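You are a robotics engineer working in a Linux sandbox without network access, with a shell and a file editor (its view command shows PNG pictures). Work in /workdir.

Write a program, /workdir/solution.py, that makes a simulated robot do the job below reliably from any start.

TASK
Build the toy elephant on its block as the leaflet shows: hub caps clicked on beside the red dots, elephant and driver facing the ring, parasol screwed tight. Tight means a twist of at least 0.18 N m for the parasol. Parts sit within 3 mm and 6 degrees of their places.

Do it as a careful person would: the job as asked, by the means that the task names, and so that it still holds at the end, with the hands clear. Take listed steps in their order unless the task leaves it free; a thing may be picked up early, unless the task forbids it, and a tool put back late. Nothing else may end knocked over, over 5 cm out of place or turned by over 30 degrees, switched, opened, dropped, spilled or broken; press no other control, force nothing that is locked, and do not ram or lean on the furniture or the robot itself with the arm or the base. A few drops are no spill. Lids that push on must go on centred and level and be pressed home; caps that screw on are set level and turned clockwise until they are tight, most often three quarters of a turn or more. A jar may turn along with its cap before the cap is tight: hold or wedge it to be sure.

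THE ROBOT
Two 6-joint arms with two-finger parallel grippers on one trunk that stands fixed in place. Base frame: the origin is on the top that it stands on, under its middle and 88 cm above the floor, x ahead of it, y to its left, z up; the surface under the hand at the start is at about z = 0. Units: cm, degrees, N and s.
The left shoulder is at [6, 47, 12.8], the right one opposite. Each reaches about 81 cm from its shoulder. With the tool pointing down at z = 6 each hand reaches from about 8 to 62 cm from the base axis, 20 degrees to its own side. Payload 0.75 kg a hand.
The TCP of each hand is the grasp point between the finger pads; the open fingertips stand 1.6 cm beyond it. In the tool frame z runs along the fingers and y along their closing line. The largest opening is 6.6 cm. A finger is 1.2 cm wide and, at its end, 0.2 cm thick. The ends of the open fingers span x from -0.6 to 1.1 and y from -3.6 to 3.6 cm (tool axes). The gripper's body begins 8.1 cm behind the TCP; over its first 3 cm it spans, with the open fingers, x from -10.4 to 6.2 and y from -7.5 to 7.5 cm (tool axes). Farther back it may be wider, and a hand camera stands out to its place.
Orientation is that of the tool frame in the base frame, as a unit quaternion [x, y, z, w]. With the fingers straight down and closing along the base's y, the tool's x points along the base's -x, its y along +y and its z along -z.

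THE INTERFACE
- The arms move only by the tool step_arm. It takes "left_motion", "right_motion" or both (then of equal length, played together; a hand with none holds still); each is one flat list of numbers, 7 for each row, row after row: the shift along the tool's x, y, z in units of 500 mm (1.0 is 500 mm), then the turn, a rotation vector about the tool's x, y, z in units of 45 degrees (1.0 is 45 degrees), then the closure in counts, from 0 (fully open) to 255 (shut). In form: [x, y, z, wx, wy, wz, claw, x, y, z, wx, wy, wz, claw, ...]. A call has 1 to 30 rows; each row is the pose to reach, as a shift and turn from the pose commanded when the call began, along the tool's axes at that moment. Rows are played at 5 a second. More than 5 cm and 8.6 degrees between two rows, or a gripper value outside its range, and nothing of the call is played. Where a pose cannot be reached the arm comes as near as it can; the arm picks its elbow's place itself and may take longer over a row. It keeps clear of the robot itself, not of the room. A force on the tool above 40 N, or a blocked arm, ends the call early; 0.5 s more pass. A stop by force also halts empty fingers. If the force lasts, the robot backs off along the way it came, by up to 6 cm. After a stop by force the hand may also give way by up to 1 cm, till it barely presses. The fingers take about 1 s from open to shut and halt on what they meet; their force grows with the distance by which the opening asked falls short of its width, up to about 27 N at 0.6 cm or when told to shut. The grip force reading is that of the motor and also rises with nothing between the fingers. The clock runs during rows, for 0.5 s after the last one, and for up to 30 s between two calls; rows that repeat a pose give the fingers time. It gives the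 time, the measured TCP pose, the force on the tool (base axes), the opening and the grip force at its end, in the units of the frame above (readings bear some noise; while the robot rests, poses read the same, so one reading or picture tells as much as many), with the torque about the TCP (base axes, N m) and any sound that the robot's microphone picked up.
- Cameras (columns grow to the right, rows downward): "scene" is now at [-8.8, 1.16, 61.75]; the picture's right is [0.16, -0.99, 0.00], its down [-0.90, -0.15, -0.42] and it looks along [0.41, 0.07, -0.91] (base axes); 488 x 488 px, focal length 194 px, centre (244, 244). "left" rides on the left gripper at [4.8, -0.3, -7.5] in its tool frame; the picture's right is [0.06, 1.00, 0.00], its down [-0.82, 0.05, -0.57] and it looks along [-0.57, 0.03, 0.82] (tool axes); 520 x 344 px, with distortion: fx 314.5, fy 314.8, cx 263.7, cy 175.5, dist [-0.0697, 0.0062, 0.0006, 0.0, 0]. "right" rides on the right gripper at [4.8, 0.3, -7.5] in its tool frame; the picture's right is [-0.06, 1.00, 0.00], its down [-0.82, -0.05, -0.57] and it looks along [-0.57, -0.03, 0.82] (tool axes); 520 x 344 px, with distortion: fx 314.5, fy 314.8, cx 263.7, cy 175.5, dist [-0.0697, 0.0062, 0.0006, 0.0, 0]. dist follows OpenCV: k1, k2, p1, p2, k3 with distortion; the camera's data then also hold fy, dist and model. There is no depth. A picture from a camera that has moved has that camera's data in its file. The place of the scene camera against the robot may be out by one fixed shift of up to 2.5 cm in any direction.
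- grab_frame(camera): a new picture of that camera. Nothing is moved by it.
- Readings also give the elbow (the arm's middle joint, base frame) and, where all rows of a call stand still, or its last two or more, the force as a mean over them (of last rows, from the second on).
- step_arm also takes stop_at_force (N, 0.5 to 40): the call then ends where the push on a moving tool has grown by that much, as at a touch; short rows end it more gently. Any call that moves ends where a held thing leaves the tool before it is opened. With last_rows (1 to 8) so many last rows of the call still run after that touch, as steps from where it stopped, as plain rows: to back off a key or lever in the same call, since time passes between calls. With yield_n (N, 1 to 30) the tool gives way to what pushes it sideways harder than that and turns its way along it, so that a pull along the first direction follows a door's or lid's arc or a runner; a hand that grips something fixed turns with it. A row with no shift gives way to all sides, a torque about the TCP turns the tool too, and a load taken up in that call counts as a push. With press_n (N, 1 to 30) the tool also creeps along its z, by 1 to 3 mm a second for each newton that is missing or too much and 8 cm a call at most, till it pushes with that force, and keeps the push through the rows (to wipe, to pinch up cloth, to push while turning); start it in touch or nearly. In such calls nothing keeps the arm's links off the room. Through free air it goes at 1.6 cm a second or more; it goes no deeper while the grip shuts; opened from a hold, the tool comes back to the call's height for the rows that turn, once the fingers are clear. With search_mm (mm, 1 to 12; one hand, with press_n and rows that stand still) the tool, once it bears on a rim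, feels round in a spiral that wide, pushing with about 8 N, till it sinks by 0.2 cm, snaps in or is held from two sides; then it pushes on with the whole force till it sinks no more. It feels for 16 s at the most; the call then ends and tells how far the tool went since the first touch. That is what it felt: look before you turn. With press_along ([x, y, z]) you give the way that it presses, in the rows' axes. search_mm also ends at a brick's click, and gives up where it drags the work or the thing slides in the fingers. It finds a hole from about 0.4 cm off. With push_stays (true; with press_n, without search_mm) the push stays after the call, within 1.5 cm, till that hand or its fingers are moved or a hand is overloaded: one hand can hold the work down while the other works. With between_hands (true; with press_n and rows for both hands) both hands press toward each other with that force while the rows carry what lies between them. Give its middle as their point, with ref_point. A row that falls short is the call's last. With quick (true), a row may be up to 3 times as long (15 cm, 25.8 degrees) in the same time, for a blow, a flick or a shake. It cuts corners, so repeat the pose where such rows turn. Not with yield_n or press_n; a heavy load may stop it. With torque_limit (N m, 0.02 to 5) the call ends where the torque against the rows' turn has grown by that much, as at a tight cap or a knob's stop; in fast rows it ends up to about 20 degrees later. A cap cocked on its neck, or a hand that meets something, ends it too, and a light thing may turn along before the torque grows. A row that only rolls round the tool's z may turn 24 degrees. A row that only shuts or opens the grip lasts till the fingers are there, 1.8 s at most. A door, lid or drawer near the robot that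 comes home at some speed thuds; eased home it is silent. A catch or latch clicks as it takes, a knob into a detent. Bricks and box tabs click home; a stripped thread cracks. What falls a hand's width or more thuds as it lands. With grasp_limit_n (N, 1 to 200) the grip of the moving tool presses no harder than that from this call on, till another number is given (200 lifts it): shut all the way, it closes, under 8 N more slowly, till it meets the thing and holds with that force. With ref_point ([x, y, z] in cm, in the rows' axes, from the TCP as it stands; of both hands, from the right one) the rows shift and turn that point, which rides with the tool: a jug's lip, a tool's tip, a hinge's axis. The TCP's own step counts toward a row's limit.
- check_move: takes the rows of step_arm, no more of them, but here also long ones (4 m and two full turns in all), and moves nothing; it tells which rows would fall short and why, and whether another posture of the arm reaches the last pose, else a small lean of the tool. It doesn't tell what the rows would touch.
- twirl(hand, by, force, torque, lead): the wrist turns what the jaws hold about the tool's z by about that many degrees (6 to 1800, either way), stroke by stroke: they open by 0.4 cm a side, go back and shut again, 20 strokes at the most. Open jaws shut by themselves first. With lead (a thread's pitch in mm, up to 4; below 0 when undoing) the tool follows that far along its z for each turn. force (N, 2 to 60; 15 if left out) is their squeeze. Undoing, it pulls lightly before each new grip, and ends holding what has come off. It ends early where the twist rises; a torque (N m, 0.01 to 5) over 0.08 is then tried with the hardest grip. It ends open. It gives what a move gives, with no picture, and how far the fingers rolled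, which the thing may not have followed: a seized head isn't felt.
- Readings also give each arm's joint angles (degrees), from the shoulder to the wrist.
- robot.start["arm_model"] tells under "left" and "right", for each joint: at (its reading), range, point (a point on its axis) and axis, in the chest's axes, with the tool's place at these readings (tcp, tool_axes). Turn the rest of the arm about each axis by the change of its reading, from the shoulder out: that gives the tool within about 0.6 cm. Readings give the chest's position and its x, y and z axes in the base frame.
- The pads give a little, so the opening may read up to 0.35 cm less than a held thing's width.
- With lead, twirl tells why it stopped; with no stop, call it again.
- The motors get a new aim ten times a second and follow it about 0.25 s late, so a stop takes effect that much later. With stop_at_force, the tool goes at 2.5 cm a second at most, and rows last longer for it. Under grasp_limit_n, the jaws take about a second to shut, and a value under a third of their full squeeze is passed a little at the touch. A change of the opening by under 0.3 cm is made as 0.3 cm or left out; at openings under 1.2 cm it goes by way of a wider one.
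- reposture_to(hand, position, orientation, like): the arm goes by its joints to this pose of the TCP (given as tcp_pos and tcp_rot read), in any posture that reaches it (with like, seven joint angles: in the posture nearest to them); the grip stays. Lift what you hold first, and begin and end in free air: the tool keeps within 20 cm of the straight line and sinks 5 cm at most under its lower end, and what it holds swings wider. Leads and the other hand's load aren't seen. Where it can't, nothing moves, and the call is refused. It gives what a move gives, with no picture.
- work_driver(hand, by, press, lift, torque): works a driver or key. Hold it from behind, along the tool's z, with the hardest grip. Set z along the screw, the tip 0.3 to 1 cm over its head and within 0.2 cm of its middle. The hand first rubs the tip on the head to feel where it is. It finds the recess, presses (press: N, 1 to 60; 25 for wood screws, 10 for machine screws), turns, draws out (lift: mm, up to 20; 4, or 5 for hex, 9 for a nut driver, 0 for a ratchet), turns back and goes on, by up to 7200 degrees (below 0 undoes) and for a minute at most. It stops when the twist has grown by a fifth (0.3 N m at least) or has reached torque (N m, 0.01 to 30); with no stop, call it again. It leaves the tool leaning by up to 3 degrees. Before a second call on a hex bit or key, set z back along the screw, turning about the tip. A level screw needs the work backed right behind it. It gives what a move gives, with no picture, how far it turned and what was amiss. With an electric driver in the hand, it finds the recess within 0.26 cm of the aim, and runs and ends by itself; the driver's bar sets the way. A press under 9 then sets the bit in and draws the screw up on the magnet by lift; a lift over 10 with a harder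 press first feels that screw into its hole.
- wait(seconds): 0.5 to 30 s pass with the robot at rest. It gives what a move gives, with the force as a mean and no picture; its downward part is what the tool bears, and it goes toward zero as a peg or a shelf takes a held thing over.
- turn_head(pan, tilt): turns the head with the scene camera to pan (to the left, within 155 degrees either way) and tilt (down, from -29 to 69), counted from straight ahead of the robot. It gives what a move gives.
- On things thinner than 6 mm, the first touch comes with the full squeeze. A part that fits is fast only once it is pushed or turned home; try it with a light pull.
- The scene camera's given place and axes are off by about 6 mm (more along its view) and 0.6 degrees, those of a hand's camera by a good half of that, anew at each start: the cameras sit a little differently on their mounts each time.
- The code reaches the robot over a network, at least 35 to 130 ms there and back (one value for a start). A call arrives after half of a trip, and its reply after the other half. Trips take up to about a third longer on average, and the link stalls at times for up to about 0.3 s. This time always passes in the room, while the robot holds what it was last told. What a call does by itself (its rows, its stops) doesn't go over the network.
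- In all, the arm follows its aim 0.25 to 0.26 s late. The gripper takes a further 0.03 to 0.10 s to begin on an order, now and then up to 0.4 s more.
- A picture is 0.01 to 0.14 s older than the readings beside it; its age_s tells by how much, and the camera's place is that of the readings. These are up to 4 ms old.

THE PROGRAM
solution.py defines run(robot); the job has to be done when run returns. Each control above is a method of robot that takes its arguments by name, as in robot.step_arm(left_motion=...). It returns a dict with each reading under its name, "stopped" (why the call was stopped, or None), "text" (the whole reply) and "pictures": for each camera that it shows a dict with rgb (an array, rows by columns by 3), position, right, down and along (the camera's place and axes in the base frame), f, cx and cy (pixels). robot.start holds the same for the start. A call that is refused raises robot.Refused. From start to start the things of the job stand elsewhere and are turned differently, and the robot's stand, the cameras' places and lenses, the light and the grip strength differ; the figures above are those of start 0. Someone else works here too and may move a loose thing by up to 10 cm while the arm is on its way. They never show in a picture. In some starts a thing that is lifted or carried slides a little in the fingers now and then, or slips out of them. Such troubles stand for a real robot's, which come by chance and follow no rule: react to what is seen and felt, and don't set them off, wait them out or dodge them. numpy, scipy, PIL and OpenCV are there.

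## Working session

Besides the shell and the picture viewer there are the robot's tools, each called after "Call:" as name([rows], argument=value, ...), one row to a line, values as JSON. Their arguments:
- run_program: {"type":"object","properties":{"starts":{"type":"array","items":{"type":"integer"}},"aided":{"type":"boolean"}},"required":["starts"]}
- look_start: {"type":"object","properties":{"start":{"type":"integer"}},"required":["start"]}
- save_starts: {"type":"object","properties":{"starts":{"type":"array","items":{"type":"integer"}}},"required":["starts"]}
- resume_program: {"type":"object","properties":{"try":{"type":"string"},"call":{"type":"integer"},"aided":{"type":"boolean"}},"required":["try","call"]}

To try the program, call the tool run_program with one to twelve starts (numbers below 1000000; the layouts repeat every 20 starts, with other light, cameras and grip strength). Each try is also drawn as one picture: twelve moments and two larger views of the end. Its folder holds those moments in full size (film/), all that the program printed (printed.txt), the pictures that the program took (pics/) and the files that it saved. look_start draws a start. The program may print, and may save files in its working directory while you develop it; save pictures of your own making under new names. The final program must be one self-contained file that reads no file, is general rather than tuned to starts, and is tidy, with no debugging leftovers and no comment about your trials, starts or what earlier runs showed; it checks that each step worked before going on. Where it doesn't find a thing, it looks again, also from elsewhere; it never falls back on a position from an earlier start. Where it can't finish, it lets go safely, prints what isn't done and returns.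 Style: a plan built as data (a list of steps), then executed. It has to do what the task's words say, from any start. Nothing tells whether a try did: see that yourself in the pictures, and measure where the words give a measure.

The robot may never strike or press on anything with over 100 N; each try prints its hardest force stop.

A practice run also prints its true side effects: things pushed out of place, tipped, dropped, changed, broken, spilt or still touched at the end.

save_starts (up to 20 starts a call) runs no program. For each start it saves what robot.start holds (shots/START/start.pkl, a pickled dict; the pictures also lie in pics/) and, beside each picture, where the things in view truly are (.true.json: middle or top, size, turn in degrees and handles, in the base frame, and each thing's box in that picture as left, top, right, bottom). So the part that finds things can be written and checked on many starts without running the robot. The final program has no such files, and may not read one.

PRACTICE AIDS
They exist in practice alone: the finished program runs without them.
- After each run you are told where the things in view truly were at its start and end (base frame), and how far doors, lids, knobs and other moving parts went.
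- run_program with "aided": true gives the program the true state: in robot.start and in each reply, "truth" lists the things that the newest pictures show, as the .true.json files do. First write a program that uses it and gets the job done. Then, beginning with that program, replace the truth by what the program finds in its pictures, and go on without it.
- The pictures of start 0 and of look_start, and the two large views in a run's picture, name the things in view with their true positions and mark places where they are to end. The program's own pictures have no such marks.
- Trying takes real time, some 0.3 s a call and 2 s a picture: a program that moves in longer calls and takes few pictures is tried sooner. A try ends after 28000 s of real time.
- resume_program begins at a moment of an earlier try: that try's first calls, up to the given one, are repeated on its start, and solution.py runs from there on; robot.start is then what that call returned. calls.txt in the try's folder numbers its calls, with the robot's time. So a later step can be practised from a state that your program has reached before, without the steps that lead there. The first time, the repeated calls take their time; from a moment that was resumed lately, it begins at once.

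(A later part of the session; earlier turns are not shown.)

```bash
cd /workdir; cat src/h_eyes.py src/f_scene.py
```

```text
# ---------------------------------------------------------------- looking

DOWN = np.diag([-1.0, 1, -1, 1])


class Eyes:
    """Takes the pictures and keeps the scene true to them."""

    def __init__(self, robot, scene):
        self.robot, self.scene = robot, scene
        self.hands = list(scene.hands.values())
        self.head = scene.add(Camera("scene", np.eye(4)), spread_of(1.4, 0.5))
        self.finger_looks = dict.fromkeys(SIDES, 0)

    def picture(self, camera):
        picture = Picture(self.robot.grab_frame(camera=camera.name)["pictures"][camera.name])
        if camera is self.head:
            camera.local, camera.mount = picture.read_pose @ inv(camera.mount) @ camera.local, picture.read_pose
        else:
            self.scene.hands[camera.name].take_pose(picture.read_pose @ inv(camera.mount))
        if camera.table_tint is None:
            camera.table_tint = picture.measure_table()
        picture.table_tint = camera.table_tint
        return picture

    def look(self, hand, slacks=None):
        """Measures all that a hand's camera shows; tells for each thing whether it was there."""
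        scene, camera = self.scene, hand.camera
        picture = self.last = self.picture(camera)
        if not hand.held and self.finger_looks[hand.side] < 4:
            fit, accept = scene.fit(camera, picture, hand.tool, hand.fingers, [], 0)
            if fit.share > 0.3:
                self.finger_looks[hand.side] += 1
                accept()
        seen = scene.measure_all(camera, picture, slacks or {})
        for thing, there in seen.items():
            if thing.fit.points > 40 and not LEAST_SHARE - 0.06 < thing.fit.share < SURE_SHARE:
                thing.confirmed = there or (thing.confirmed and thing.name in STEADY)
        return seen

    def viewpoints(self, hands, point, distance, elevation, across, hidden):
        """Postures from which a hand's camera sees a point, as (hand, joints), the best first."""
        options = []
        grid = np.array(list(product(range(0, 360, 15), (-24, -12, 0, 12, 24), (1, 1.25, 1.6))))
        for hand in hands:
            mount = hand.camera.local
            poses = np.array([shift(point) @ rz(turned) @ ry(elevation + raised - 55) @ DOWN
                              @ shift(-mount[:3, 3] - mount[:3, 2] * distance * far) for turned, raised, far in grid])
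            joints = hand.joints_to(poses)
            costs = hand.awkwardness(joints) + abs(grid[:, 1]) / 15 + 4 * (grid[:, 2] - 1)
            costs += 0.004 * np.nan_to_num(travel(hand.joints, joints))
            costs += 5 * ((poses @ mount)[:, :3, 2] @ across) ** 2
            options += [(cost, hand, j, pose @ mount) for cost, j, pose in zip(costs, joints, poses) if cost < np.inf]
        for _, hand, joints, camera in sorted(options, key=lambda option: option[0]):
            blockers = [(shape, inv(camera) @ hand.camera.pose @ pose)
                        for shape, pose in self.scene.bodies(hand.camera, hidden, everything=True)
                        if shape is not hand.fingers or pose[2, 3] > 12]
            if not covered(apply(inv(camera), [point]), blockers, 0.5)[0] and hand.clearance(joints)[0] > 2.0:
                yield hand, joints

    def go_and_see(self, point, distance, elevation, across=np.zeros(3), hidden=(), hands=None):
        """Brings a free hand's camera to bear on a point, if it can across some direction; gives that hand."""
        free = [hand for hand in hands or self.hands if not hand.held]
        for hand, joints in islice(self.viewpoints(free, point, distance, elevation, across, hidden), 6):
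            with suppress(Trouble):
                hand.travel_to(joints, 2.0, opening=FULL_OPENING)
                return hand
        return None

    def overview(self, tilt=58):
        """A picture of the whole table, with the hands out of the way."""
        for hand in self.hands:
            hand.park()
        if abs(self.hands[0].reply["head pan, tilt"] - np.array([0, tilt])).max() > 2:
            self.hands[0].call("turn_head", pan=0, tilt=tilt)
        return self.picture(self.head)

    def confirm(self, thing):
        """Has a close look at where a thing should be, and for it round about."""
        view = dict(point=thing.middle, distance=19 + thing.shape.radius, elevation=55, hidden=self.scene.family(thing))
        nearest = min(self.hands, key=lambda hand: norm(SHOULDER[hand.side] - thing.middle))
        nearest.other.park()
        hand = self.go_and_see(**view, hands=[nearest])
        if not hand:
            nearest.park()
            hand = self.go_and_see(**view)
        thing.confirmed = False
        if hand:
            seen = self.look(hand, {thing: thing.on_table(thing.pose, 0.5, 10)})
            thing.confirmed |= bool(thing.parent and seen.get(thing))
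            if not thing.confirmed and self.scene.search(hand.camera, self.last, thing):
                self.look(hand)
        if not thing.confirmed:
            self.scene.forget(thing)
        return thing.confirmed

    def study(self, thing):
        """Looks closely at a nearly round thing from its side, to tell which way it faces."""
        for _ in range(3):
            hand = self.go_and_see(thing.middle, 14, 60, thing.pose[:3, 0], [thing])
            if not hand or not self.look(hand, {thing: thing.on_table(thing.pose, 0.4, 5)}).get(thing):
                return
            if abs(self.scene.find_turn(hand.camera, self.last, thing)) < 30:
                return

    def survey(self):
        """Finds everything on the table, or makes sure that it is still where it was."""
        scene = self.scene
        picture = self.overview()
        loose = [thing for thing in scene.things.values() if thing not in scene.family(scene["cart"])[1:]]
        for thing in loose:
            if thing.found and thing.parent is None and thing.name not in STEADY:
                fit = scene.fit(self.head, picture, thing, thing.shape, scene.bodies(self.head, [thing]), 0)[0]
                thing.confirmed &= fit.points < 20 or fit.share > HEAD_SHARE
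        for thing in loose:
            if not thing.found and (thing.name not in NESTS or thing.name == "parasol"):
                scene.search(self.head, picture, thing)
        for thing in sorted(loose[1:], key=lambda thing: (thing.parent is not None, thing.middle[1])):
            if thing.found and not thing.confirmed:
                self.confirm(thing)
        for thing in loose:
            if not thing.found:
                self.hunt(thing)

    def hunt(self, thing):
        """Looks for a thing that is not where it was, from the head and then with the hands."""
        scene, last_place = self.scene, None if thing.new else thing.middle
        scene.forget(thing)
        picture = self.overview()
        if scene.search(self.head, picture, thing) and (thing.name == "leaflet" or self.confirm(thing)):
            return
        taken = shadow(picture, scene.bodies(self.head), 1) | ~picture.table_area(self.head.pose)
        places = [place for place, _ in seeds(picture, self.head.pose, thing.shape, taken, None)][:3]
        grid = [np.array([x, y, 0.0]) for x in (10, 27, 44) for y in range(-38, 39, 19) if np.hypot(x, y) > 12]
        if last_place is not None:
            places = [last_place * (1, 1, 0), *places]
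            grid.sort(key=lambda place: norm(place - last_place))
        for place in places + grid:
            nearest = min(self.hands, key=lambda hand: norm(SHOULDER[hand.side] - place))
            nearest.other.park()
            hand = self.go_and_see(place + Z, 30, 70, hands=[nearest])
            if hand:
                self.look(hand)
                if scene.search(hand.camera, self.last, thing) and self.confirm(thing):
                    return
        raise Trouble(f"the {thing.name} is nowhere to be seen")


# ---------------------------------------------------------------- the things on the table

# spins: how many turns about z look alike (0 for a round thing); ups: the ways up that it can rest.
Kind = namedtuple("Kind", "solids spins ups")
KINDS = {
    "leaflet": Kind(leaflet_solids, 1, [Z]),
    "block": Kind(stand_solids, 1, [Z]),
    "cart": Kind(cart_solids, 1, [Z]),
    "rest": Kind(rest_solids, 1, [Z]),
    "rack": Kind(rack_solids, 1, [Z]),
    "holder": Kind(holder_solids, 4, [Z]),
    "elephant": Kind(elephant_solids, 1, [Z, (0.1, 1, 0), (0.1, -1, 0)]),
    "saddle": Kind(saddle_solids, 2, [Z, -Z, X, Y]),
    "parasol": Kind(parasol_solids, 0, [X, (0.64, 0, -0.77), (0.94, 0, 0.35)]),
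    "seat": Kind(seat_solids, 0, [Z, -Z, (1, 0, 0.17)]),
    "driver": Kind(driver_solids, 1, [Z, -X, (-0.5, 0.87, 0), (-0.5, -0.87, 0), (0.97, 0, 0.25)]),
    "axle": Kind(axle_solids, 0, [(0.97, 0, -0.25), Z]),
    "wheel": Kind(wheel_solids, 0, [Z, X]),
    "cap": Kind(cap_solids, 0, [X, Z]),
}

# Where the fixtures hold the parts: the fixture, the part's pose in it, and its play in cm and degrees.
ENDS = {"front": -1, "rear": 1}
STEADY = ("leaflet", "block", "cart")
NESTS = {"cart": ("block", np.eye(4), (0.1, 0.08, 0.02), (0.1, 0.1, 0.8)),
         "parasol": ("holder", shift(0, 0, 0.62), (0.08, 0.08, 0.04), (2, 2, 0))}
for end, sign in ENDS.items():
    NESTS[f"{end} axle"] = ("rest", shift(-4.0, 3.4 * sign, 3.0) @ ry(90), (0.04, 0.06, 0.25), (0.8, 0.8, 0))
    NESTS[f"{end} wheel"] = ("rack", shift(3.0, 3.4 * sign, 3.0) @ ry(90), (0.06, 0.1, 0.12), (2, 2.5, 0))
    NESTS[f"{end} cap"] = ("rack", shift(-2.42, 3.4 * sign, 3.0) @ ry(-90), (0.05, 0.06, 0.15), (2, 1, 0))


class Thing(Node):
    def __init__(self, name):
        super().__init__()
        self.name, self.kind = name, KINDS[name.split()[-1]]
        self.shape = shape_of(self.kind.solids)
        self.found, self.new, self.confirmed, self.fit = False, True, False, None
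        self.slid, self.last_seen = np.zeros(3), None

    @property
    def middle(self):
        return apply(self.pose, self.shape.middle)

    def resting(self, up):
        """Its pose on the table with this way up, and with its middle over the origin."""
        pose = turn_onto(up, Z) if angle_between(up, Z) < 179 else rx(180)
        return shift(*-apply(pose, self.shape.middle)[:2], -apply(pose, self.shape.vertices)[:, 2].min()) @ pose

    def on_table(self, pose, aside, yaw):
        """The covariance of this pose on the table, when it may have slid and turned so much."""
        upright = self.kind.ups[0] is Z and pose[2, 2] > 0.99
        height, tilt = (0.02, 0.15) if upright else (0.1, 4)
        return spread_about(self.shape.middle, spread_of((aside, aside, height), (tilt, tilt, yaw), pose[:3, :3].T))


class Camera(Node):
    """A camera on its mount, which sits a little off the place that the robot reports."""

    def __init__(self, name, mount, parent=None):
        super().__init__(mount, parent)
        self.name, self.mount, self.table_tint = name, mount, None


class Scene(Belief):
    """The things, the hands and the cameras, as the pictures have shown them."""

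    def __init__(self):
        super().__init__()
        self.hands, self.sounds = {}, ""
        names = ["leaflet", "block", "rest", "rack", "elephant", "saddle", "holder", "parasol", "seat", "driver"]
        names += [name for name in NESTS if name not in names]
        self.things = {name: self.add(Thing(name)) for name in names}

    def __getitem__(self, name):
        return self.things[name]

    def heard(self, sound):
        """Whether this sound has come since it was last asked for."""
        came, self.sounds = sound in self.sounds, self.sounds.replace(sound, "")
        return came

    def family(self, thing):
        """A thing and all that rides on it."""
        riders = [other for other in self.things.values() if other.parent is thing and other.found]
        return [thing] + [member for rider in riders for member in self.family(rider)]

    def forget(self, thing):
        """Takes a thing, and all that it holds, as no longer found."""
        for member in self.family(thing):
            member.found = member.confirmed = False

    def obstacles(self, but=()):
        """The robot's mast and the things that are found, as (shape, pose)."""
        things = [thing for thing in self.things.values() if thing.found and thing not in but]
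        return [(shape_of(mast_solids), np.eye(4)), *((thing.shape, thing.pose) for thing in things)]

    def bodies(self, camera, but=(), everything=False):
        """All that may hide something from a camera, as (shape, pose in the camera's frame)."""
        bodies = self.obstacles(but)
        for hand in self.hands.values():
            bodies.append((hand.fingers, hand.tool.pose))
            if hand.camera is not camera:
                bodies.append((shape_of(hand_solids), hand.tool.pose))
        view = inv(camera.pose)
        return [(shape, view @ pose) for shape, pose in bodies
                if everything or apply(view @ pose, shape.middle)[2] > -shape.radius]

    def fit(self, camera, picture, node, shape, others, slack):
        """Fits a node's shape to a picture; gives the fit and a function that takes it in."""
        pose, slopes, spread = self.relative(camera, node)
        spread = spread + viewing_error(shape, pose) + slack
        fit = align(picture, shape, pose, spread, others)

        def accept():
            self.loosen(node, slack)
            self.learn(slopes, spread, fit.change, fit.spread)
        return fit, accept

    def measure(self, camera, picture, thing, slack=None):
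        """Whether a picture shows the thing where it should be; None if too little of it could show."""
        others = self.bodies(camera, [thing])
        fit, accept = self.fit(camera, picture, thing, thing.shape, others, 0)
        for scale in (0.2, 1):
            if slack is not None and fit.share < SURE_SHARE + 0.15 * (scale < 1):
                loose, accept_loose = self.fit(camera, picture, thing, thing.shape, others, scale * slack)
                if loose.share > fit.share + 0.07:
                    fit, accept = loose, accept_loose
        thing.fit = fit
        if fit.points < 25:
            return None
        if fit.share > LEAST_SHARE:
            accept()
        return bool(fit.share > LEAST_SHARE)

    def find_turn(self, camera, picture, thing):
        """Tries a thing at all turns about its axis and takes the best; tells by how much that turned it."""
        pose, others = inv(camera.pose) @ thing.pose, self.bodies(camera, [thing])
        spread = spread_of((0.15, 0.15, 0.06), (0.5, 0.5, 5))
        fits = {angle: align(picture, thing.shape, pose @ rz(angle), spread, others) for angle in range(-180, 180, 12)}
        angle = max(fits, key=lambda angle: fits[angle].share)
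        self.reset(thing, thing.parent, thing.local @ rz(angle + fits[angle].change[5]), 2 * spread)
        self.measure(camera, picture, thing)
        return angle

    def in_view(self, camera, picture):
        """The things near enough to be measured in a picture, those that show best first."""
        shown = {}
        for thing in self.things.values():
            pose = inv(camera.pose) @ thing.pose
            middle = apply(pose, thing.shape.middle)
            size = thing.shape.radius / norm(middle) * picture.focal[0]
            if thing.found and thing.name != "leaflet" and 2 < middle[2] < 42 \
                    and picture.inside(picture.project(middle), -size / 3):
                shown[thing] = size * picture.inside(picture.project(apply(pose, thing.shape.skin[0][:200]))).mean()
        return sorted(shown, key=shown.get, reverse=True)

    def measure_all(self, camera, picture, slacks):
        """Measures all that a picture shows. A false match spoils those after it, so others may get to go first."""
        things, before, trials = self.in_view(camera, picture), self.state(), []
        for first in range(3):
            self.restore(before)
            seen = {thing: self.measure(camera, picture, thing, slacks.get(thing))
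                    for thing in things[first:] + things[:first]}
            found, missed = (sum(thing.fit.points for thing in things if seen[thing] is verdict)
                             for verdict in (True, False))
            trials.append((found, seen, self.state()))
            if not 0 < found < 2 * missed:
                break
        _, seen, state = max(trials, key=lambda trial: trial[0])
        self.restore(state)
        return seen

    def match(self, camera, picture, thing, riders, near):
        """The best match for a thing that holds these riders, in all of a picture that nothing else explains."""
        shape = Shape(*thing.shape.solids,
                      *(placed(local, solid) for rider, local in riders for solid in rider.shape.solids))
        others = self.bodies(camera, [thing, *(rider for rider, _ in riders)])
        taken = shadow(picture, others, 1) | ~picture.table_area(camera.pose)
        view, matches, trials = inv(camera.pose), [], []
        rests = [rz(yaw) @ thing.resting(up) for up in thing.kind.ups
                 for spins in [thing.kind.spins if abs(up[2]) == 1 else 1]
                 for yaw in (np.arange(0, 360 / spins, 15) if spins else [0])]
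        for place, distance in seeds(picture, camera.pose, shape, taken, near):
            matcher = Matcher(picture, shape, distance, taken)
            reach = 0.7 * shape.radius / distance * picture.focal[0] + 2
            matches += [matcher.slide_level(camera.pose, shift(*place[:2], 0) @ rest, reach) for rest in rests]
        for score, pose in sorted(matches, key=lambda match: -match[0]):
            if len(trials) < 6 and score > 0 and all(apart(pose, trial.pose) for trial in trials):
                spread = thing.on_table(pose, 0.006 * norm(pose[:3, 3] - camera.pose[:3, 3]), 6)
                fit = align(picture, shape, view @ pose, spread + 9 * viewing_error(shape, view @ pose), others)
                tiny = shape.radius / norm(pose[:3, 3] - camera.pose[:3, 3]) * picture.focal[0] < 9
                usual = 1.0 if angle_between(pose[2, :3], thing.kind.ups[0]) < 5 or not thing.new else 0.7
                trials.append(Match(score * usual * (0.25 if tiny else fit.share ** 2), pose, fit, riders, tiny))
        return max(trials, key=lambda trial: trial.score, default=None)

    def search(self, camera, picture, thing, near=None):
        """Looks for a thing anywhere on the table, or near some place."""
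        nested = [(self[name], nest[1]) for name, nest in NESTS.items()
                  if nest[0] == thing.name and (self[name].new or self[name].parent is thing)]
        choices = [nested] + [[]] * (thing.name == "holder" and bool(nested))
        matches = [self.match(camera, picture, thing, choice, near) for choice in choices]
        best = max(filter(None, matches), key=lambda match: match.score, default=None)
        if best is None or (best.fit.share < LEAST_SHARE and not best.tiny):
            return False
        self.reset(thing, None, best.pose, thing.on_table(best.pose, 10, 30))
        pose, slopes, before = self.relative(camera, thing)
        gain = before @ inv(before + best.fit.spread + viewing_error(thing.shape, pose))
        self.learn(slopes, before + 1e-8 * np.eye(6), gain @ best.fit.change, before - gain @ before)
        thing.found, thing.new, thing.fit = True, False, best.fit
        for rider, _ in nested:
            rider.found, rider.new, rider.parent = False, True, None
        for rider, local in best.riders:
            self.reset(rider, thing, local, spread_of(*NESTS[rider.name][2:]))
            rider.found, rider.new, rider.confirmed = True, False, True
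        return True


Match = namedtuple("Match", "score pose fit riders tiny")
SURE_SHARE, LEAST_SHARE, HEAD_SHARE = 0.5, 0.38, 0.3


def apart(pose, other):
    step = twist_of(inv(pose) @ other)
    return norm(step[:3]) > 1.5 or norm(step[3:]) > 25


def seeds(picture, camera, shape, taken, near):
    """Places on the table where a picture has unexplained patches of a shape's colours, with their distances."""
    shares = np.bincount(shape.skin[1], minlength=8) / len(shape.skin[1])
    colours = [colour for colour in range(HOLE) if shares[colour] > 0.1]
    evidence = picture.likeness[colours].max(0) * ~taken
    height = shape.middle[2] - shape.vertices[:, 2].min()
    size = shape.radius / camera[2, 3] * picture.focal[0] * 0.8
    evidence = cv2.GaussianBlur(evidence, (0, 0), max(size / 2.5, 1)) - cv2.GaussianBlur(evidence, (0, 0), size)
    found, best = [], evidence.max()
    for _ in range(30):
        _, peak, _, pixel = cv2.minMaxLoc(evidence)
        if peak < max(0.04, 0.25 * best) or len(found) == 10:
            break
        cv2.circle(evidence, pixel, int(size) + 2, 0, -1)
        place = on_level(camera, picture.rays(pixel), min(height, 4))
        if near is None or norm(place[:2] - near[0][:2]) < near[1]:
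            found.append((place, norm(place - camera[:3, 3])))
    return found
```

```bash
cd /workdir; cat src/a_geometry.py src/j_handling.py; cat dev/hooks.py; cat dev/sub.py
```

```text
import heapq
from collections import Counter, namedtuple
from contextlib import suppress
from functools import cached_property, lru_cache
from itertools import chain, islice, product

import cv2
import numpy as np
from scipy.linalg import block_diag
from scipy.spatial import cKDTree
from scipy.spatial.transform import Rotation

# ---------------------------------------------------------------- geometry
# Lengths are in cm and angles in degrees. A pose is a 4 x 4 matrix.

X, Y, Z = np.eye(3)
inv = np.linalg.inv
norm = np.linalg.norm


def unit(v):
    v = np.asarray(v, float)
    return v / norm(v)


def shift(x, y=None, z=None):
    pose = np.eye(4)
    pose[:3, 3] = x if y is None else (x, y, z)
    return pose


def turn(rotvec):
    pose = np.eye(4)
    pose[:3, :3] = cv2.Rodrigues(np.radians(np.asarray(rotvec, float)))[0]
    return pose


def rx(angle):
    return turn(X * angle)


def ry(angle):
    return turn(Y * angle)


def rz(angle):
    return turn(Z * angle)


def nudge(twist):
    """The pose of a shift (first three numbers) and a rotation vector (last three)."""
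    pose = turn(twist[3:6])
    pose[:3, 3] = twist[:3]
    return pose


def twist_of(pose):
    return np.r_[pose[:3, 3], Rotation.from_matrix(pose[:3, :3]).as_rotvec(degrees=True)]


def frame(origin, z, x):
    """The pose at origin with this z axis and its x axis as near to x as can be."""
    z = unit(z)
    x = unit(np.asarray(x, float) - z * np.dot(x, z))
    pose = shift(origin)
    pose[:3, :3] = np.column_stack([x, np.cross(z, x), z])
    return pose


def apply(pose, points):
    return np.asarray(points, float) @ pose[:3, :3].T + pose[:3, 3]


def about(point, rotation):
    """This rotation, carried out about a point."""
    return shift(point) @ rotation @ shift(-np.asarray(point, float))


def heading(v):
    return np.degrees(np.arctan2(v[1], v[0]))


def angle_between(a, b):
    return np.degrees(np.arctan2(norm(np.cross(a, b)), np.dot(a, b)))


def wrap(angle):
    return (angle + 180) % 360 - 180


def turn_onto(a, b):
    """The smallest rotation that takes direction a to direction b."""
    axis = np.cross(a, b)
    return turn(axis / max(norm(axis), 1e-12) * angle_between(a, b))


# ---------------------------------------------------------------- taking things up and putting them down

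SLIDE = spread_of(0.3, 6)
CREEP = spread_of(0.015, 0.15)
FIXTURES = ("rest", "rack", "holder")
LIFT = 4 * Z


def lane_solids():
    """The space beside the cart through which the axles, wheels and caps come."""
    return [box((-8.5, -11, -3.6), (8.5, 16, 0))]


class Handler:
    """Moves things about on the table."""

    def __init__(self, robot):
        self.scene = Scene()
        self.hands = [Hand(robot, self.scene, side) for side in SIDES]
        self.eyes = Eyes(robot, self.scene)

    def costs_at(self, thing, pose, way=LIFT, gap=PICK_GAP, but=()):
        return {hand: grip_costs(hand, thing, pose, way, gap, but) for hand in self.hands}

    def see(self, hand, thing):
        """Makes sure by a look that a thing still lies where it did."""
        slacks = {thing: spread_of(0.4, 5)}
        if thing.parent and thing.parent.name in FIXTURES:
            slacks[thing.parent] = spread_of((0.4, 0.4, 0.02), (0.1, 0.1, 3))
        if self.eyes.look(hand, slacks).get(thing) is False:
            raise Trouble(f"the {thing.name} is not where it was")

    def watch(self, hand, observer=None):
        """Measures the held thing and all round it."""
        thing = hand.held
        if not hand.holds():
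            raise Trouble(f"the {thing.name} has left the fingers")
        pads = apply(inv(thing.local), (0.3, 0, 1))
        self.scene.loosen(thing, spread_about(pads, CREEP))
        for viewer in filter(None, (hand, observer)):
            self.eyes.look(viewer, {thing: spread_about(pads, SLIDE)})
        thing.last_seen = thing.pose

    def approach(self, thing, hold):
        """Brings the open fingers round a thing."""
        hand, grip = hold.hand, hold.grip
        if hold.cost == np.inf:
            raise Trouble(f"no hand finds a grip on the {thing.name}")

        def tool(back=0.0):
            return thing.pose @ hold.turned @ grip.pose @ shift(0, 0, -back)

        hand.other.park()
        hand.travel_to(hand.joints_to(tool(STAND_OFF)), opening=hand.widest_opening(tool(2.2), grip.width, PICK_GAP, [thing]))
        self.see(hand, thing)
        hand.settle(tool(2.2), within=0.3)
        self.see(hand, thing)
        hand.grip(hand.widest_opening(tool(), grip.width, PICK_GAP, [thing]))
        hand.settle(tool(), within=0.2, pace=0.2)
        self.see(hand, thing)
        hand.settle(tool(), within=0.13, pace=0.2)

    def grasp(self, thing, hold):
        scene, hand, grip = self.scene, hold.hand, hold.grip
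        self.approach(thing, hold)
        hand.grip(0)
        if abs(hand.opening - grip.width) > 0.45:
            raise Trouble(f"the fingers missed the {thing.name}")
        scene.attach(thing, hand.tool)
        hand.held, hand.width, thing.last_seen = thing, hand.opening, thing.pose
        middle, across = apply(hold.turned, grip.middle), thing.local[1, :3]
        scene.loosen(thing, spread_about(middle, spread_of(0.1, 2.5)))
        scene.constrain(hand.tool, thing, np.r_[across, np.radians(np.cross(middle, across))],
                        -apply(thing.local, middle)[1], 0.05)
        return hand

    def pick(self, thing, hold):
        hand = self.grasp(thing, hold)
        hand.glide(shift(LIFT) @ hand.tool.pose, 0.25)
        self.watch(hand)
        return hand

    def let_go(self, hand, base=None):
        """Opens the fingers and backs off; from then on the thing rides on this base."""
        hand.relax()
        opening = hand.widest_opening(hand.tool.pose, hand.opening, 0.4, [])
        self.scene.attach(hand.held, base)
        hand.held = None
        hand.grip(opening)
        hand.glide(hand.tool.pose @ shift(0, 0, -STAND_OFF), 0.25)

    def best_turn(self, hand, pose, way):
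        """Of the held thing's look-alike turns, the one with which it best comes to a pose."""
        thing = hand.held
        costs = hold_costs(hand, pose @ look_alikes(thing) @ inv(thing.local), hand.opening, way, [], least=-0.05)
        if costs.min() == np.inf:
            raise Trouble(f"the {hand.side} hand cannot bring the {thing.name} there in this grip")
        return look_alikes(thing)[costs.argmin()]

    def put_down(self, hand, pose):
        thing = hand.held
        pose = pose @ self.best_turn(hand, pose, LIFT)
        hand.travel_to(hand.joints_to(shift(0, 0, 3) @ pose @ inv(thing.local)))
        self.watch(hand)
        hand.settle(shift(0, 0, 0.6) @ pose @ inv(thing.local), within=0.2)
        hand.glide(shift(0, 0, -0.15) @ pose @ inv(thing.local), 0.1, free=False)
        self.let_go(hand)
        pose = shift(0, 0, -apply(thing.pose, thing.shape.vertices)[:, 2].min()) @ thing.pose
        self.scene.reset(thing, None, pose, thing.on_table(pose, 0.5, 6) + spread_of(0.05, 2))
        self.see(hand, thing)

    def free_poses(self, thing, up):
        """Poses for a thing on the table, out of the way and with room round them, the most promising first."""
        spins = thing.kind.spins if abs(up[2]) == 1 else 1
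        yaws = np.arange(0, 360 / spins, 30) if spins else [0]
        places = np.array(list(product(np.arange(6, 50, 3.0), np.arange(-39, 40, 3.0), [0])))
        bodies = self.scene.obstacles(self.scene.family(thing)) + [(shape_of(lane_solids), self.scene["cart"].pose)]
        field = room_among(bodies, places + 2 * Z, 0, 20)
        field[apply(inv(self.scene["leaflet"].pose), places)[:, 0] > -10] = 0
        reaches = np.array([norm(places - shoulder * (1, 1, 0), axis=1) for shoulder in SHOULDER.values()])
        worth = np.minimum(field - thing.shape.radius, 5) - 0.4 * np.maximum(reaches - 50, 0).max(0) \
            - 0.5 * np.maximum(28 - reaches, 0).max(0)
        taken, balls = [], shape_balls(thing.shape)
        for room, k in product((1.8, 1.0), np.argsort(-worth)):
            if field[k] > 3 and all(norm(places[k] - place) > 6 for place in taken):
                poses = [shift(places[k]) @ rz(yaw) @ thing.resting(up) for yaw in yaws]
                poses = [pose for pose in poses if room_among(bodies, apply(pose, balls[:, :3]), 0, 3).min() > room]
                if poses:
                    taken.append(places[k])
                    yield poses

    def set_aside(self, hand):
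        """Puts the held thing down at the first free place to which the hand can bring it."""
        thing = hand.held
        for up, drop in product([*thing.kind.ups, thing.pose[2, :3]], (0, 0.4, 1.0)):
            for pose in chain(*islice(self.free_poses(thing, up), 8)):
                tools = shift(0, 0, drop) @ pose @ look_alikes(thing) @ inv(thing.local)
                if hold_costs(hand, tools, hand.opening + PICK_GAP, LIFT, []).min() < 12:
                    return self.put_down(hand, shift(0, 0, drop) @ pose)
        raise Trouble(f"there is no place to put the {thing.name} down")

    def plan_relay(self, thing, pick_costs, place_costs):
        """Where to put a thing down so that it can be taken anew: the cost, the first hold, and the pose."""
        best = (np.inf, None, None)
        for rank, up in enumerate(thing.kind.ups):
            for count, poses in enumerate(islice(self.free_poses(thing, up), 14)):
                for pose in poses:
                    costs = self.costs_at(thing, pose)
                    first = best_hold(thing, pick_costs, costs)
                    option = (first.cost + best_hold(thing, costs, place_costs).cost + 2 * rank, first, pose)
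                    best = min(best, option, key=lambda option: option[0])
                if best[0] < 2 + count + 2 * rank:
                    return best
        return best

    def relay(self, thing, place_costs, unless=np.inf):
        """Puts a thing down where it can be taken in a good grip, unless that costs too much."""
        cost, hold, pose = self.plan_relay(thing, self.costs_at(thing, thing.pose), place_costs)
        if cost == unless == np.inf:
            raise Trouble(f"no hand finds a way to move the {thing.name}")
        if cost < unless:
            self.put_down(self.pick(thing, hold), pose)

    def slide_aside(self, fixture, middles, radii):
        """Slides a fixture just clear of these balls, and never far from where it was found."""
        family = self.scene.family(fixture)
        others = self.scene.obstacles(family)
        own = np.vstack([apply(member.pose, shape_balls(member.shape)[:, :3]) for member in family])
        for length, way in product((1.5, 2.2, 2.9, 3.6, 4.2), np.c_[circle(16), np.zeros(16)]):
            move = shift(length * way - fixture.slid)
            if room_among([(member.shape, move @ member.pose) for member in family], middles, radii, 1).min() > 0.7 \
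                    and room_among(others, apply(move, own), 0, 1).min() > 0.7:
                hold = best_hold(fixture, self.costs_at(fixture, fixture.pose, move[:3, 3], but=family))
                if hold.cost < np.inf:
                    hand, fixture.slid = self.grasp(fixture, hold), length * way
                    hand.glide(move @ hand.tool.pose, 0.15, free=False)
                    self.let_go(hand)
                    self.scene.loosen(fixture, spread_of((0.2, 0.2, 0.1), (1, 1, 2)))
                    return self.see(hand, fixture)
        raise Trouble(f"the {fixture.name} cannot be slid out of the way")


# ======== development hooks (never part of the final program)
import pickle, time, os, sys, traceback
np.set_printoptions(precision=2, suppress=True, linewidth=200)
LOG = open('log.txt', 'w', buffering=1)
def log(*a): print(f'[{DEV.calls} {DEV.clock:.0f}]', *a, file=LOG)
class DEV:
    calls = 0; clock = 0; looks = 0; job = None; cpu = 0
class Spy:
    def __init__(s, robot): s.r = robot; s.start = robot.start; s.Refused = robot.Refused
    def __getattr__(s, k):
        def f(**kw):
            r = getattr(s.r, k)(**kw); DEV.calls += 1; DEV.clock = r.get('clock', DEV.clock)
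            known = ('stopped','text','clock','pictures','chest position','chest axes','head pan, tilt','truth','taken','stops so far')
            odd = {a: b for a, b in r.items() if a not in known and 'joints allow' not in a and not a.split('_', 1)[-1] in ('tcp_pos','tcp_rot','ft_force','torque','opening','grip_force','joint angles','elbow','mean force','mean torque')}
            if r.get('stopped') or odd: log('REPLY', k, r.get('stopped'), odd)
            if k == 'grab_frame': DEV.frame = r['pictures'][kw['camera']]
            return r
        return f
def freeze(scene):
    idx = {id(n): i for i, n in enumerate(scene.nodes)}
    enc = lambda v: ('@node', idx[id(v)]) if isinstance(v, Node) else v
    skip = ('kind', 'shape', 'fit', 'slot', 'robot', 'scene', 'linkage', 'tool', 'camera', 'reply')
    d = lambda o: {k: enc(v) for k, v in vars(o).items() if k not in skip}
    return dict(cov=scene.cov.copy(), nodes=[d(n) for n in scene.nodes], hands={s: d(h) for s, h in scene.hands.items()})
def thaw(scene, st):
    dec = lambda v: scene.nodes[v[1]] if isinstance(v, tuple) and len(v) == 2 and isinstance(v[0], str) and v[0] == '@node' else v
    scene.cov = st['cov'].copy()
    for o, d in [*zip(scene.nodes, st['nodes']), *((scene.hands[s], st['hands'][s]) for s in SIDES)]:
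        for k, v in d.items(): setattr(o, k, dec(v))
def wrap_method(cls, name, after=None, before=None):
    f = getattr(cls, name)
    def g(self, *a, **k):
        b = before(self, *a, **k) if before else None
        r = f(self, *a, **k)
        if after: after(self, r, b, *a, **k)
        return r
    setattr(cls, name, g)
def _look_before(self, hand, slacks=None, **k):
    return pickle.dumps(freeze(self.scene)), {t.name: v for t, v in (slacks or {}).items()}, time.process_time()
def _look_after(self, seen, b, hand, slacks=None, **k):
    os.makedirs('looks', exist_ok=True)
    pickle.dump(dict(side=hand.side, before=b[0], slacks=b[1], after=freeze(self.scene), frame=DEV.frame), open(f'looks/{DEV.calls}.pkl', 'wb'))
    log('look', hand.side, ' '.join(f"{t.name.replace(' ','_')}:{t.fit.share:.2f}/{t.fit.points}{'' if v else '?' if v is None else '!'}" for t, v in seen.items()), 'cpu %.1f' % (time.process_time() - b[2]))
wrap_method(Eyes, 'look', _look_after, _look_before)
def _search_after(self, r, b, camera, picture, thing, near=None):
    log('search', camera.name, thing.name, r, *((thing.middle, 'up', thing.pose[2, :3], 'share %.2f' % thing.fit.share) if r else ()))
    os.makedirs('looks', exist_ok=True)
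    pickle.dump(dict(side=camera.name, before=b, thing=thing.name, after=freeze(self), frame=DEV.frame), open(f'looks/{DEV.calls}_{thing.name.replace(" ","_")}.pkl', 'wb'))
wrap_method(Scene, 'search', _search_after, lambda self, *a, **k: pickle.dumps(freeze(self)))
_trouble_init = Trouble.__init__
def _ti(self, *a): _trouble_init(self, *a); log('TROUBLE', *a)
Trouble.__init__ = _ti
def sub(f,a,b,n=1):
    f=f if '/' in f else [g for g in __import__('glob').glob('/workdir/src/*.py') if g.split('/')[-1].startswith(f)][0]
    s=open(f).read(); assert s.count(a)>=1,(f,a); assert n==0 or s.count(a)==1,('many',f,a); open(f,'w').write(s.replace(a,b))
```

```bash
cd /workdir; cat src/g_hand.py; grep -n "about(\|wrap(" src/* | grep -v spread_about; awk 'length>120{print FILENAME": "FNR": "$0}' src/*; grep -n "near" src/f_scene.py src/h_eyes.py; grep -ln "about(\|wrap(" dev/*.py | head -30
```

```text
# ---------------------------------------------------------------- moving a hand

FULL_OPENING, STAND_OFF = 6.6, 4.0
PARKED = np.array([0, -25, 100, 0, 105, 0.0])
STIFFNESS = np.array([300, 470, 640, 120, 150, 25])  # of the joints, in N cm for a degree
SWAY = spread_of(0.08, 0.2)
JITTER = spread_of(0.008, 0.04)
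# Balls round the gripper's body in the tool's frame: x, y, z and radius.
HAND_BALLS = np.array([*((0, y, -8.8, 2.9) for y in (-5.6, -2.8, 0, 2.8, 5.6)), (5.2, 0, -8.4, 1.9),
                       (-4.5, 0, -11.5, 3.0), (-8.4, 0, -12.0, 3.8), (0, 0, -13, 4.0), (0, 0, -17, 4.0),
                       (0, 0, -21, 4.8)])
# The robot keeps its grippers out of upright capsules round its mast and its arms' feet: x, y, top and radius.
KEEP_OUT = [(0, 0, 12, 5.6), (7.3, 47, 3.7, 11.5), (7.3, -47, 3.7, 11.5)]


class Trouble(Exception):
    """Something did not go as it should."""


@lru_cache(maxsize=64)
def finger_balls(opening):
    """Small balls along the edges of both fingers."""
    rings = finger_solids(opening)[0].vertices.reshape(-1, 4, 3)
    tip, root = rings[[0, 1], 2:], rings[[7, 2], 2:]
    shares = np.linspace(0, 1, 16) * np.linspace(0.4, 1, 16)
    rails = tip + (root - tip) * shares[:, None, None, None]
    points = np.concatenate([rails, rails.mean(1, keepdims=True)], 1).reshape(-1, 3)
    balls = np.vstack([np.c_[points, 0.03 * (1.6 - points[:, 2])],
                       *((x, opening / 2 + 1.7, -5.6, 1.5) for x in (-1.5, 1.5))])
    return np.vstack([balls, balls * (1, -1, 1, 1)])


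@lru_cache(maxsize=64)
def shape_balls(shape):
    """Balls strewn evenly over a shape."""
    size = shape.radius / 6
    _, first = np.unique(np.round(shape.skin[0] / size), axis=0, return_index=True)
    return np.c_[shape.skin[0][first], np.full(len(first), 0.1)]


def room_among(bodies, middles, radii, most):
    """The room between each ball and the nearest of these (shape, pose) pairs, up to `most`."""
    radii = np.broadcast_to(radii, middles.shape[:-1])
    room = np.full(radii.shape, float(most))
    low, high = middles.reshape(-1, 3).min(0), middles.reshape(-1, 3).max(0)
    for shape, pose in bodies:
        middle = apply(pose, shape.middle)
        if norm(middle - np.clip(middle, low, high)) < shape.radius + most + 5:
            points = apply(inv(pose), middles)
            near = norm(np.maximum(abs(points - shape.middle) - shape.half, 0), axis=-1) - radii < room
            distances = shape.tree.query(points[near], distance_upper_bound=most + 5, eps=0.1)[0]
            room[near] = np.minimum(room[near], distances - radii[near])
    return room


class Hand:
    """One arm with its gripper and camera."""

    def __init__(self, robot, scene, side):
        self.robot, self.scene, self.side = robot, scene, side
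        self.linkage = scene.add(Linkage(side), np.diag([1.0, 1.0, 1.0, 2.2, 2.2, 2.2]) ** 2)
        self.tool = scene.add(Node(parent=self.linkage), SWAY)
        mount = inv(self.read_pose(robot.start)) @ Picture(robot.start["pictures"][side]).read_pose
        self.camera = scene.add(Camera(side, mount, self.tool), spread_of((0.2, 0.2, 0.35), 0.25))
        self.linkage.joints = joints_for(side, self.read_pose(robot.start))
        self.take_reading(robot.start)
        self.aim, self.claw, self.held, self.width = self.joints, 0, None, 0
        self.mishaps = []
        # Friction leaves each joint this far from its aim after it has moved down, and after it has moved up.
        self.lag = np.array([(0.12, 2.0, 0.75, 0.15, 0.18, 0.17), (-0.1, 0.08, -0.02, -0.14, -0.19, -0.17)])
        scene.hands[side] = self

    @property
    def joints(self):
        return self.linkage.joints

    @property
    def fingers(self):
        return shape_of(finger_solids, self.opening)

    @property
    def other(self):
        return self.scene.hands[SIDES[1 - SIDES.index(self.side)]]

    def read_pose(self, reply):
        pose = shift(reply[f"{self.side}_tcp_pos"])
        pose[:3, :3] = Rotation.from_quat(reply[f"{self.side}_tcp_rot"]).as_matrix()
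        return pose

    def take_reading(self, reply):
        self.opening = reply[f"{self.side}_opening"]
        self.force, self.torque = np.array(reply[f"{self.side}_ft_force"]), np.array(reply[f"{self.side}_torque"])
        self.take_pose(self.read_pose(reply))

    def take_pose(self, read_pose):
        joints = joints_for(self.side, read_pose)
        self.scene.fade(self.tool, np.exp(-norm(joints - self.joints) / 120), SWAY)
        self.scene.loosen(self.tool, JITTER)
        self.linkage.joints = joints
        self.linkage.correct(0)

    def joints_to(self, pose):
        """The joint readings at which the tool truly has this pose, or these poses."""
        return joints_for(self.side, pose @ inv(self.tool.local)) - self.linkage.offsets

    def pose_at(self, joints):
        return tool_pose(self.side, joints + self.linkage.offsets) @ self.tool.local

    def call(self, method, **arguments):
        try:
            reply = getattr(self.robot, method)(**arguments)
        except self.robot.Refused as refusal:
            raise Trouble(f"the robot refused a move: {refusal}") from None
        for hand in self.scene.hands.values():
            hand.take_reading(reply)
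        self.reply = reply
        self.scene.sounds += str(reply.get("heard", ""))
        return reply

    def play(self, aims, **options):
        """Plays one row for each set of joint aims; tells whether the arm went through with them."""
        aims = np.vstack([spaced(self.side, np.array([self.aim, aims[0]]), 1.0, ease=False)[1:-1], aims])
        for first in range(0, len(aims), 30):
            poses = inv(tool_pose(self.side, self.aim)) @ tool_pose(self.side, aims[first:first + 30])
            rows = [(*twist_of(pose) / np.repeat([50, 45], 3), self.claw) for pose in poses]
            reply = self.call("step_arm", **{f"{self.side}_motion": np.ravel(rows).tolist()}, **options)
            self.aim = aims[first:first + 30][-1]
            if reply["stopped"] or any("reach" in key for key in reply):
                for hand in (self, self.other):
                    hand.take_aim(hand.joints)
                self.reply = reply
                return False
        return True

    def friction(self, joints):
        """The middle and the half width of the band in which the joints come to rest about their aims."""
        reach = norm((tool_pose(self.side, joints) @ (0, 0, -13, 1))[..., :2] - SHOULDER[self.side][:2], axis=-1)
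        scale = 1 + np.multiply.outer(reach / 37 - 1, (0, 1, 0, 0, 0, 0))
        return scale * self.lag.mean(0), scale * (self.lag[0] - self.lag[1]) / 2

    def take_aim(self, joints, **options):
        """Makes the arm's aim known, by sending it to these joint readings."""
        self.aim = joints - self.friction(joints)[0]
        pose = tool_pose(self.side, self.aim)
        try:
            self.call("reposture_to", hand=self.side, position=pose[:3, 3].tolist(),
                      orientation=Rotation.from_matrix(pose[:3, :3]).as_quat().tolist(), **options)
        except Trouble:
            self.aim = self.joints

    def relax(self):
        """Stops pushing."""
        aim = self.joints - self.friction(self.joints)[0]
        self.play(spaced(self.side, np.array([self.aim, aim]), 0.3)[1:])

    def follow(self, path, pace=1.0, free=True, force=np.zeros(3), **options):
        """Moves through joint readings, each joint aimed ahead by its friction and by its share of a force."""
        path = spaced(self.side, np.vstack([self.joints, path]), pace)
        ahead = np.minimum(np.arange(1, len(path)) + 1, len(path) - 1)
        ways = np.tanh((path[ahead] - path[np.maximum(ahead - 4, 0)]) / (0.04, 0.04, 0.06, 0.12, 0.12, 0.12))
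        torques = force @ self.pose_at(path[-1])[:3, :3] @ np.degrees(jacobian(self.side, path[-1])[:3])
        middle, half = self.friction(path)
        rests = path - middle + torques / STIFFNESS
        aims = rests + half * np.vstack([ways[0], ways])
        done = self.play([*aims, aims[-1], *([aims[-1], rests[-1]] if free else [])], **options)
        if done and free:
            misses = np.clip(self.joints - path[-1], -0.5, 0.5) * (abs(ways[-1]) > 0.9)
            self.lag += misses * np.where([ways[-1] < 0, ways[-1] > 0], 0.35, 0.12)
        return done

    def line_to(self, pose, start=None):
        """Joint readings along a straight way to a pose."""
        start = self.tool.pose if start is None else start
        step = twist_of(inv(start) @ pose)
        count = int(max(norm(step[:3]) / 0.5, norm(step[3:]) / 3)) + 1
        return self.joints_to(np.array([start @ nudge(step * (k + 1) / count) for k in range(count)]))

    def glide(self, pose, pace=0.3, **options):
        path = self.line_to(pose)
        if joint_room(path).min() < 0:
            raise Trouble(f"the {self.side} hand cannot reach there")
        return self.follow(path, pace, **options)

    def error_at(self, pose, point):
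        """How far a point of the tool, in cm, and the tool's axes, in degrees, are from a pose."""
        off = inv(self.tool.pose) @ pose
        return norm(apply(off, point) - point), norm(twist_of(off)[3:])

    def settle(self, pose, point=np.zeros(3), within=0.1, pace=0.3):
        """Goes straight to a pose and corrects until the readings agree."""
        for _ in range(4):
            distance, angle = self.error_at(pose, point)
            if distance < within and angle < 0.4 + 4 * within:
                break
            if not self.glide(pose, pace):
                raise Trouble(f"the {self.side} hand met something")
        if self.error_at(pose, point)[0] > 0.8:
            raise Trouble(f"the {self.side} hand does not get to its goal")

    def grip(self, opening, limit=200):
        self.claw = int(round(255 * (1 - np.clip(opening / FULL_OPENING, 0, 1))))
        self.play([self.aim] * 3, grasp_limit_n=limit)

    # ------------------------------------------------------------ keeping clear

    def balls(self, joints, opening, load):
        """Balls round the arm and its load at many joint readings: their middles, and their radii."""
        links = link_poses(self.side, joints + self.linkage.offsets)
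        tools = links[-1] @ self.tool.local
        balls = [HAND_BALLS, finger_balls(round(opening, 1))]
        if load:
            carried = shape_balls(load[0].shape)
            balls.append(np.c_[apply(load[1], carried[:, :3]), carried[:, 3]])
        balls = np.vstack(balls)
        middles = balls[:, :3] @ np.swapaxes(tools[:, :3, :3], 1, 2) + tools[:, None, :3, 3]
        elbow, wrist = links[2][:, None, :3, 3], links[4][:, None, :3, 3]
        forearm = elbow + (wrist - elbow) * np.linspace(0, 0.85, 6)[:, None]
        return np.concatenate([middles, forearm], 1), np.r_[balls[:, 3], np.full(6, 4.8)]

    def holds(self):
        return self.held is not None and abs(self.opening - self.width) < 0.5

    def load(self):
        return (self.held, self.held.local) if self.held else None

    def clearance(self, joints, opening=None, load=None, but=(), most=3.0, alone=False):
        """The room between the arm and all else at many joint readings; up to `most`, and negative out of reach."""
        joints = np.atleast_2d(joints)
        reached = joint_room(joints) >= 0
        middles, radii = self.balls(np.where(reached[:, None], joints, PARKED),
                                    self.opening if opening is None else opening, load)
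        bodies = self.scene.obstacles([*but, self.held])
        room = np.minimum(middles[..., 2] - radii, room_among(bodies, middles, radii, most))
        gripper = slice(len(HAND_BALLS) + len(finger_balls(0)))
        for *top, radius in KEEP_OUT:
            off = np.maximum(middles[:, gripper] - top, (-np.inf, -np.inf, 0))
            room[:, gripper] = np.minimum(room[:, gripper], norm(off, axis=-1) - radii[gripper] - radius)
        if not alone:
            others, other_radii = self.other.balls(self.other.joints[None], self.other.opening, None)
            for large in (other_radii > 1, other_radii <= 1):
                distances, nearest = cKDTree(others[0, large]).query(middles, k=[1, 2, 3], distance_upper_bound=15)
                gaps = (distances - np.r_[other_radii[large], 0][nearest]).min(2) - radii
                room = np.minimum(room, gaps - 1.0)
        return np.where(reached, room.min(1), -9)

    def awkwardness(self, joints):
        """The cost of postures: it grows near the joints' ends, near full stretch, and where things went wrong."""
        room = np.nan_to_num(np.minimum(joints - JOINT_RANGE[:, 0], JOINT_RANGE[:, 1] - joints), nan=-1)
        cost = (np.maximum(1 - room / (6, 10, 36, 20, 18, 20), 0) ** 2 * (3, 3, 6, 3, 3, 3)).sum(-1)
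        cost += 3 * sum(travel(joints, mishap) < 15 for mishap in self.mishaps)
        return np.where((room > (1, 3, 6, 3, 3, 3)).all(-1), cost, np.inf)

    def route(self, goal, margin=1.5):
        """A way through free air to these joint readings, as a list of such readings."""
        stops = [np.clip(self.joints, *JOINT_RANGE.T), goal, PARKED]
        for end in stops[:2]:
            pose = self.pose_at(end)
            inward = unit((SHOULDER[self.side] - pose[:3, 3]) * (1, 1, 0))
            ways = [*(Z * up + inward * back for up, back in ((4, 0), (9, 1), (15, 4), (22, 9), (5, 7), (12, 14))),
                    -5 * pose[:3, 2], -11 * pose[:3, 2]]
            stops += list(self.joints_to(np.array([shift(way) @ pose for way in ways])))
            stops += [end + (0, -lift, 0, 0, 0, 0) for lift in (12, 30)]
        stops = np.array(stops)
        rooms = self.clearance(stops, load=self.load())
        usable = [k for k in range(len(stops)) if k < 2 or rooms[k] > margin]
        queue, reached = [(0.0, 0.0, [0])], set()
        while queue:
            _, length, way = heapq.heappop(queue)
            if way[-1] in reached or (len(way) > 1 and not self.is_clear(stops, rooms, way[-2:], margin)):
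                continue
            if way[-1] == 1:
                return stops[way[1:]]
            reached.add(way[-1])
            for k in usable:
                if k not in reached:
                    total = length + travel(stops[way[-1]], stops[k]) + 5
                    heapq.heappush(queue, (total + travel(stops[k], goal), total, way + [k]))
        raise Trouble(f"the {self.side} hand finds no free way")

    def is_clear(self, stops, rooms, leg, margin):
        """Whether a leg keeps the margin, or near its ends at least the room that they have."""
        path = spaced(self.side, stops[leg], 0.3, ease=False)
        needed = np.full(len(path), float(margin))
        for end, steps in zip(leg, (np.arange(len(path)), np.arange(len(path))[::-1])):
            needed = np.minimum(needed, min(rooms[end] - 0.05, 0.7 * rooms[end]) + 0.12 * steps)
        return all((self.clearance(path[k::4], load=self.load(), most=margin + 0.1) >= needed[k::4]).all()
                   for k in (2, 0, 1, 3) if k < len(path))

    def travel_to(self, joints, margin=1.5, opening=None):
        if opening and opening < self.opening - 0.3:
            self.grip(opening)
        if not self.follow(self.route(joints, margin), 0.75 if self.held else 1.0):
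            raise Trouble(f"the {self.side} hand was stopped on its way")
        if opening and opening > self.opening + 0.3:
            self.grip(opening)

    def park(self):
        if abs(self.joints - PARKED).max() > 5:
            self.travel_to(PARKED)

    def retreat(self):
        """Opens the empty fingers and backs them out from wherever they are."""
        opening = self.widest_opening(self.tool.pose, self.opening, 0.4, [])
        if 0.3 < self.opening < opening - 0.3:
            self.grip(opening)
        back = self.tool.pose @ shift(0, 0, -STAND_OFF)
        here, there = self.clearance(self.joints_to(np.array([self.tool.pose, back])), most=1.5)
        if there > here + 0.1:
            with suppress(Trouble):
                self.glide(back, 0.25)
        self.park()

    def widest_opening(self, pose, width, least, but):
        """The widest opening round a part with which the fingers keep clear at a pose."""
        gaps = np.array([least, 0.8, 1.2, 1.8, 2.6, 3.8, 6])
        openings = np.minimum(width + gaps, FULL_OPENING)
        rooms = np.array([self.clearance(self.joints_to(pose), wide, but=but, alone=True)[0] for wide in openings])
        clear = rooms > np.clip(rooms[0] - 0.04, np.where(gaps > 1.5, 0.25, -np.inf), 0.4)
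        return openings[np.logical_and.accumulate(clear).sum() - 1]


def travel(joints, others):
    return norm((joints - others) * (1, 1, 0.8, 0.4, 0.4, 0.25), axis=-1)


def spaced(side, path, pace, ease=True):
    """A path of joint angles cut into rows; at pace 1 a row goes 3.2 cm or 6 degrees at the most."""
    counts = abs(np.diff(path, axis=0)).max(1).astype(int) + 1
    fine = np.vstack([path[:1], *(np.linspace(a, b, n + 1)[1:] for a, b, n in zip(path, path[1:], counts))])
    poses = tool_pose(side, fine)
    lengths = np.maximum(norm(np.diff(poses[:, :3, 3], axis=0), axis=1) / 3.2,
                         np.degrees(norm(np.diff(poses[:, :3, :3], axis=0), axis=(1, 2))) / np.sqrt(2) / 6)
    run = np.r_[0, np.cumsum(lengths + 1e-9)] / pace
    speeds = np.ones(int(run[-1]) + 1 + 2 * ease)
    if ease:
        speeds = np.minimum(speeds, 0.34 * np.minimum(np.arange(len(speeds)) + 1, len(speeds) - np.arange(len(speeds))))
    marks = np.r_[0, np.cumsum(speeds)] / speeds.sum() * run[-1]
    return np.column_stack([np.interp(marks, run, column) for column in fine.T])


src/a_geometry.py:74:def about(point, rotation):
src/a_geometry.py:87:def wrap(angle):
src/d_vision.py: 231:     suits = np.where(edges.outline[:, None], (0.1 + 0.9 * inner) * (1 - 0.7 * outer), 0.1 + 0.5 * np.minimum(inner, outer))
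src/j_handling.py: 54:         hand.travel_to(hand.joints_to(tool(STAND_OFF)), opening=hand.widest_opening(tool(2.2), grip.width, PICK_GAP, [thing]))
src/k_builder.py: 73:         middles, radii = hold.hand.balls(hold.hand.joints_to(tools), hold.grip.width + PICK_GAP, (part, inv(hold.grip.pose)))
src/f_scene.py:147:        """The things near enough to be measured in a picture, those that show best first."""
src/f_scene.py:174:    def match(self, camera, picture, thing, riders, near):
src/f_scene.py:184:        for place, distance in seeds(picture, camera.pose, shape, taken, near):
src/f_scene.py:197:    def search(self, camera, picture, thing, near=None):
src/f_scene.py:198:        """Looks for a thing anywhere on the table, or near some place."""
src/f_scene.py:202:        matches = [self.match(camera, picture, thing, choice, near) for choice in choices]
src/f_scene.py:228:def seeds(picture, camera, shape, taken, near):
src/f_scene.py:243:        if near is None or norm(place[:2] - near[0][:2]) < near[1]:
src/h_eyes.py:81:        nearest = min(self.hands, key=lambda hand: norm(SHOULDER[hand.side] - thing.middle))
src/h_eyes.py:82:        nearest.other.park()
src/h_eyes.py:83:        hand = self.go_and_see(**view, hands=[nearest])
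src/h_eyes.py:85:            nearest.park()
src/h_eyes.py:98:        """Looks closely at a nearly round thing from its side, to tell which way it faces."""
src/h_eyes.py:139:            nearest = min(self.hands, key=lambda hand: norm(SHOULDER[hand.side] - place))
src/h_eyes.py:140:            nearest.other.park()
src/h_eyes.py:141:            hand = self.go_and_see(place + Z, 30, 70, hands=[nearest])
dev/kinerr.py
dev/m_cart.py
dev/m_finger.py
dev/refine.py
```

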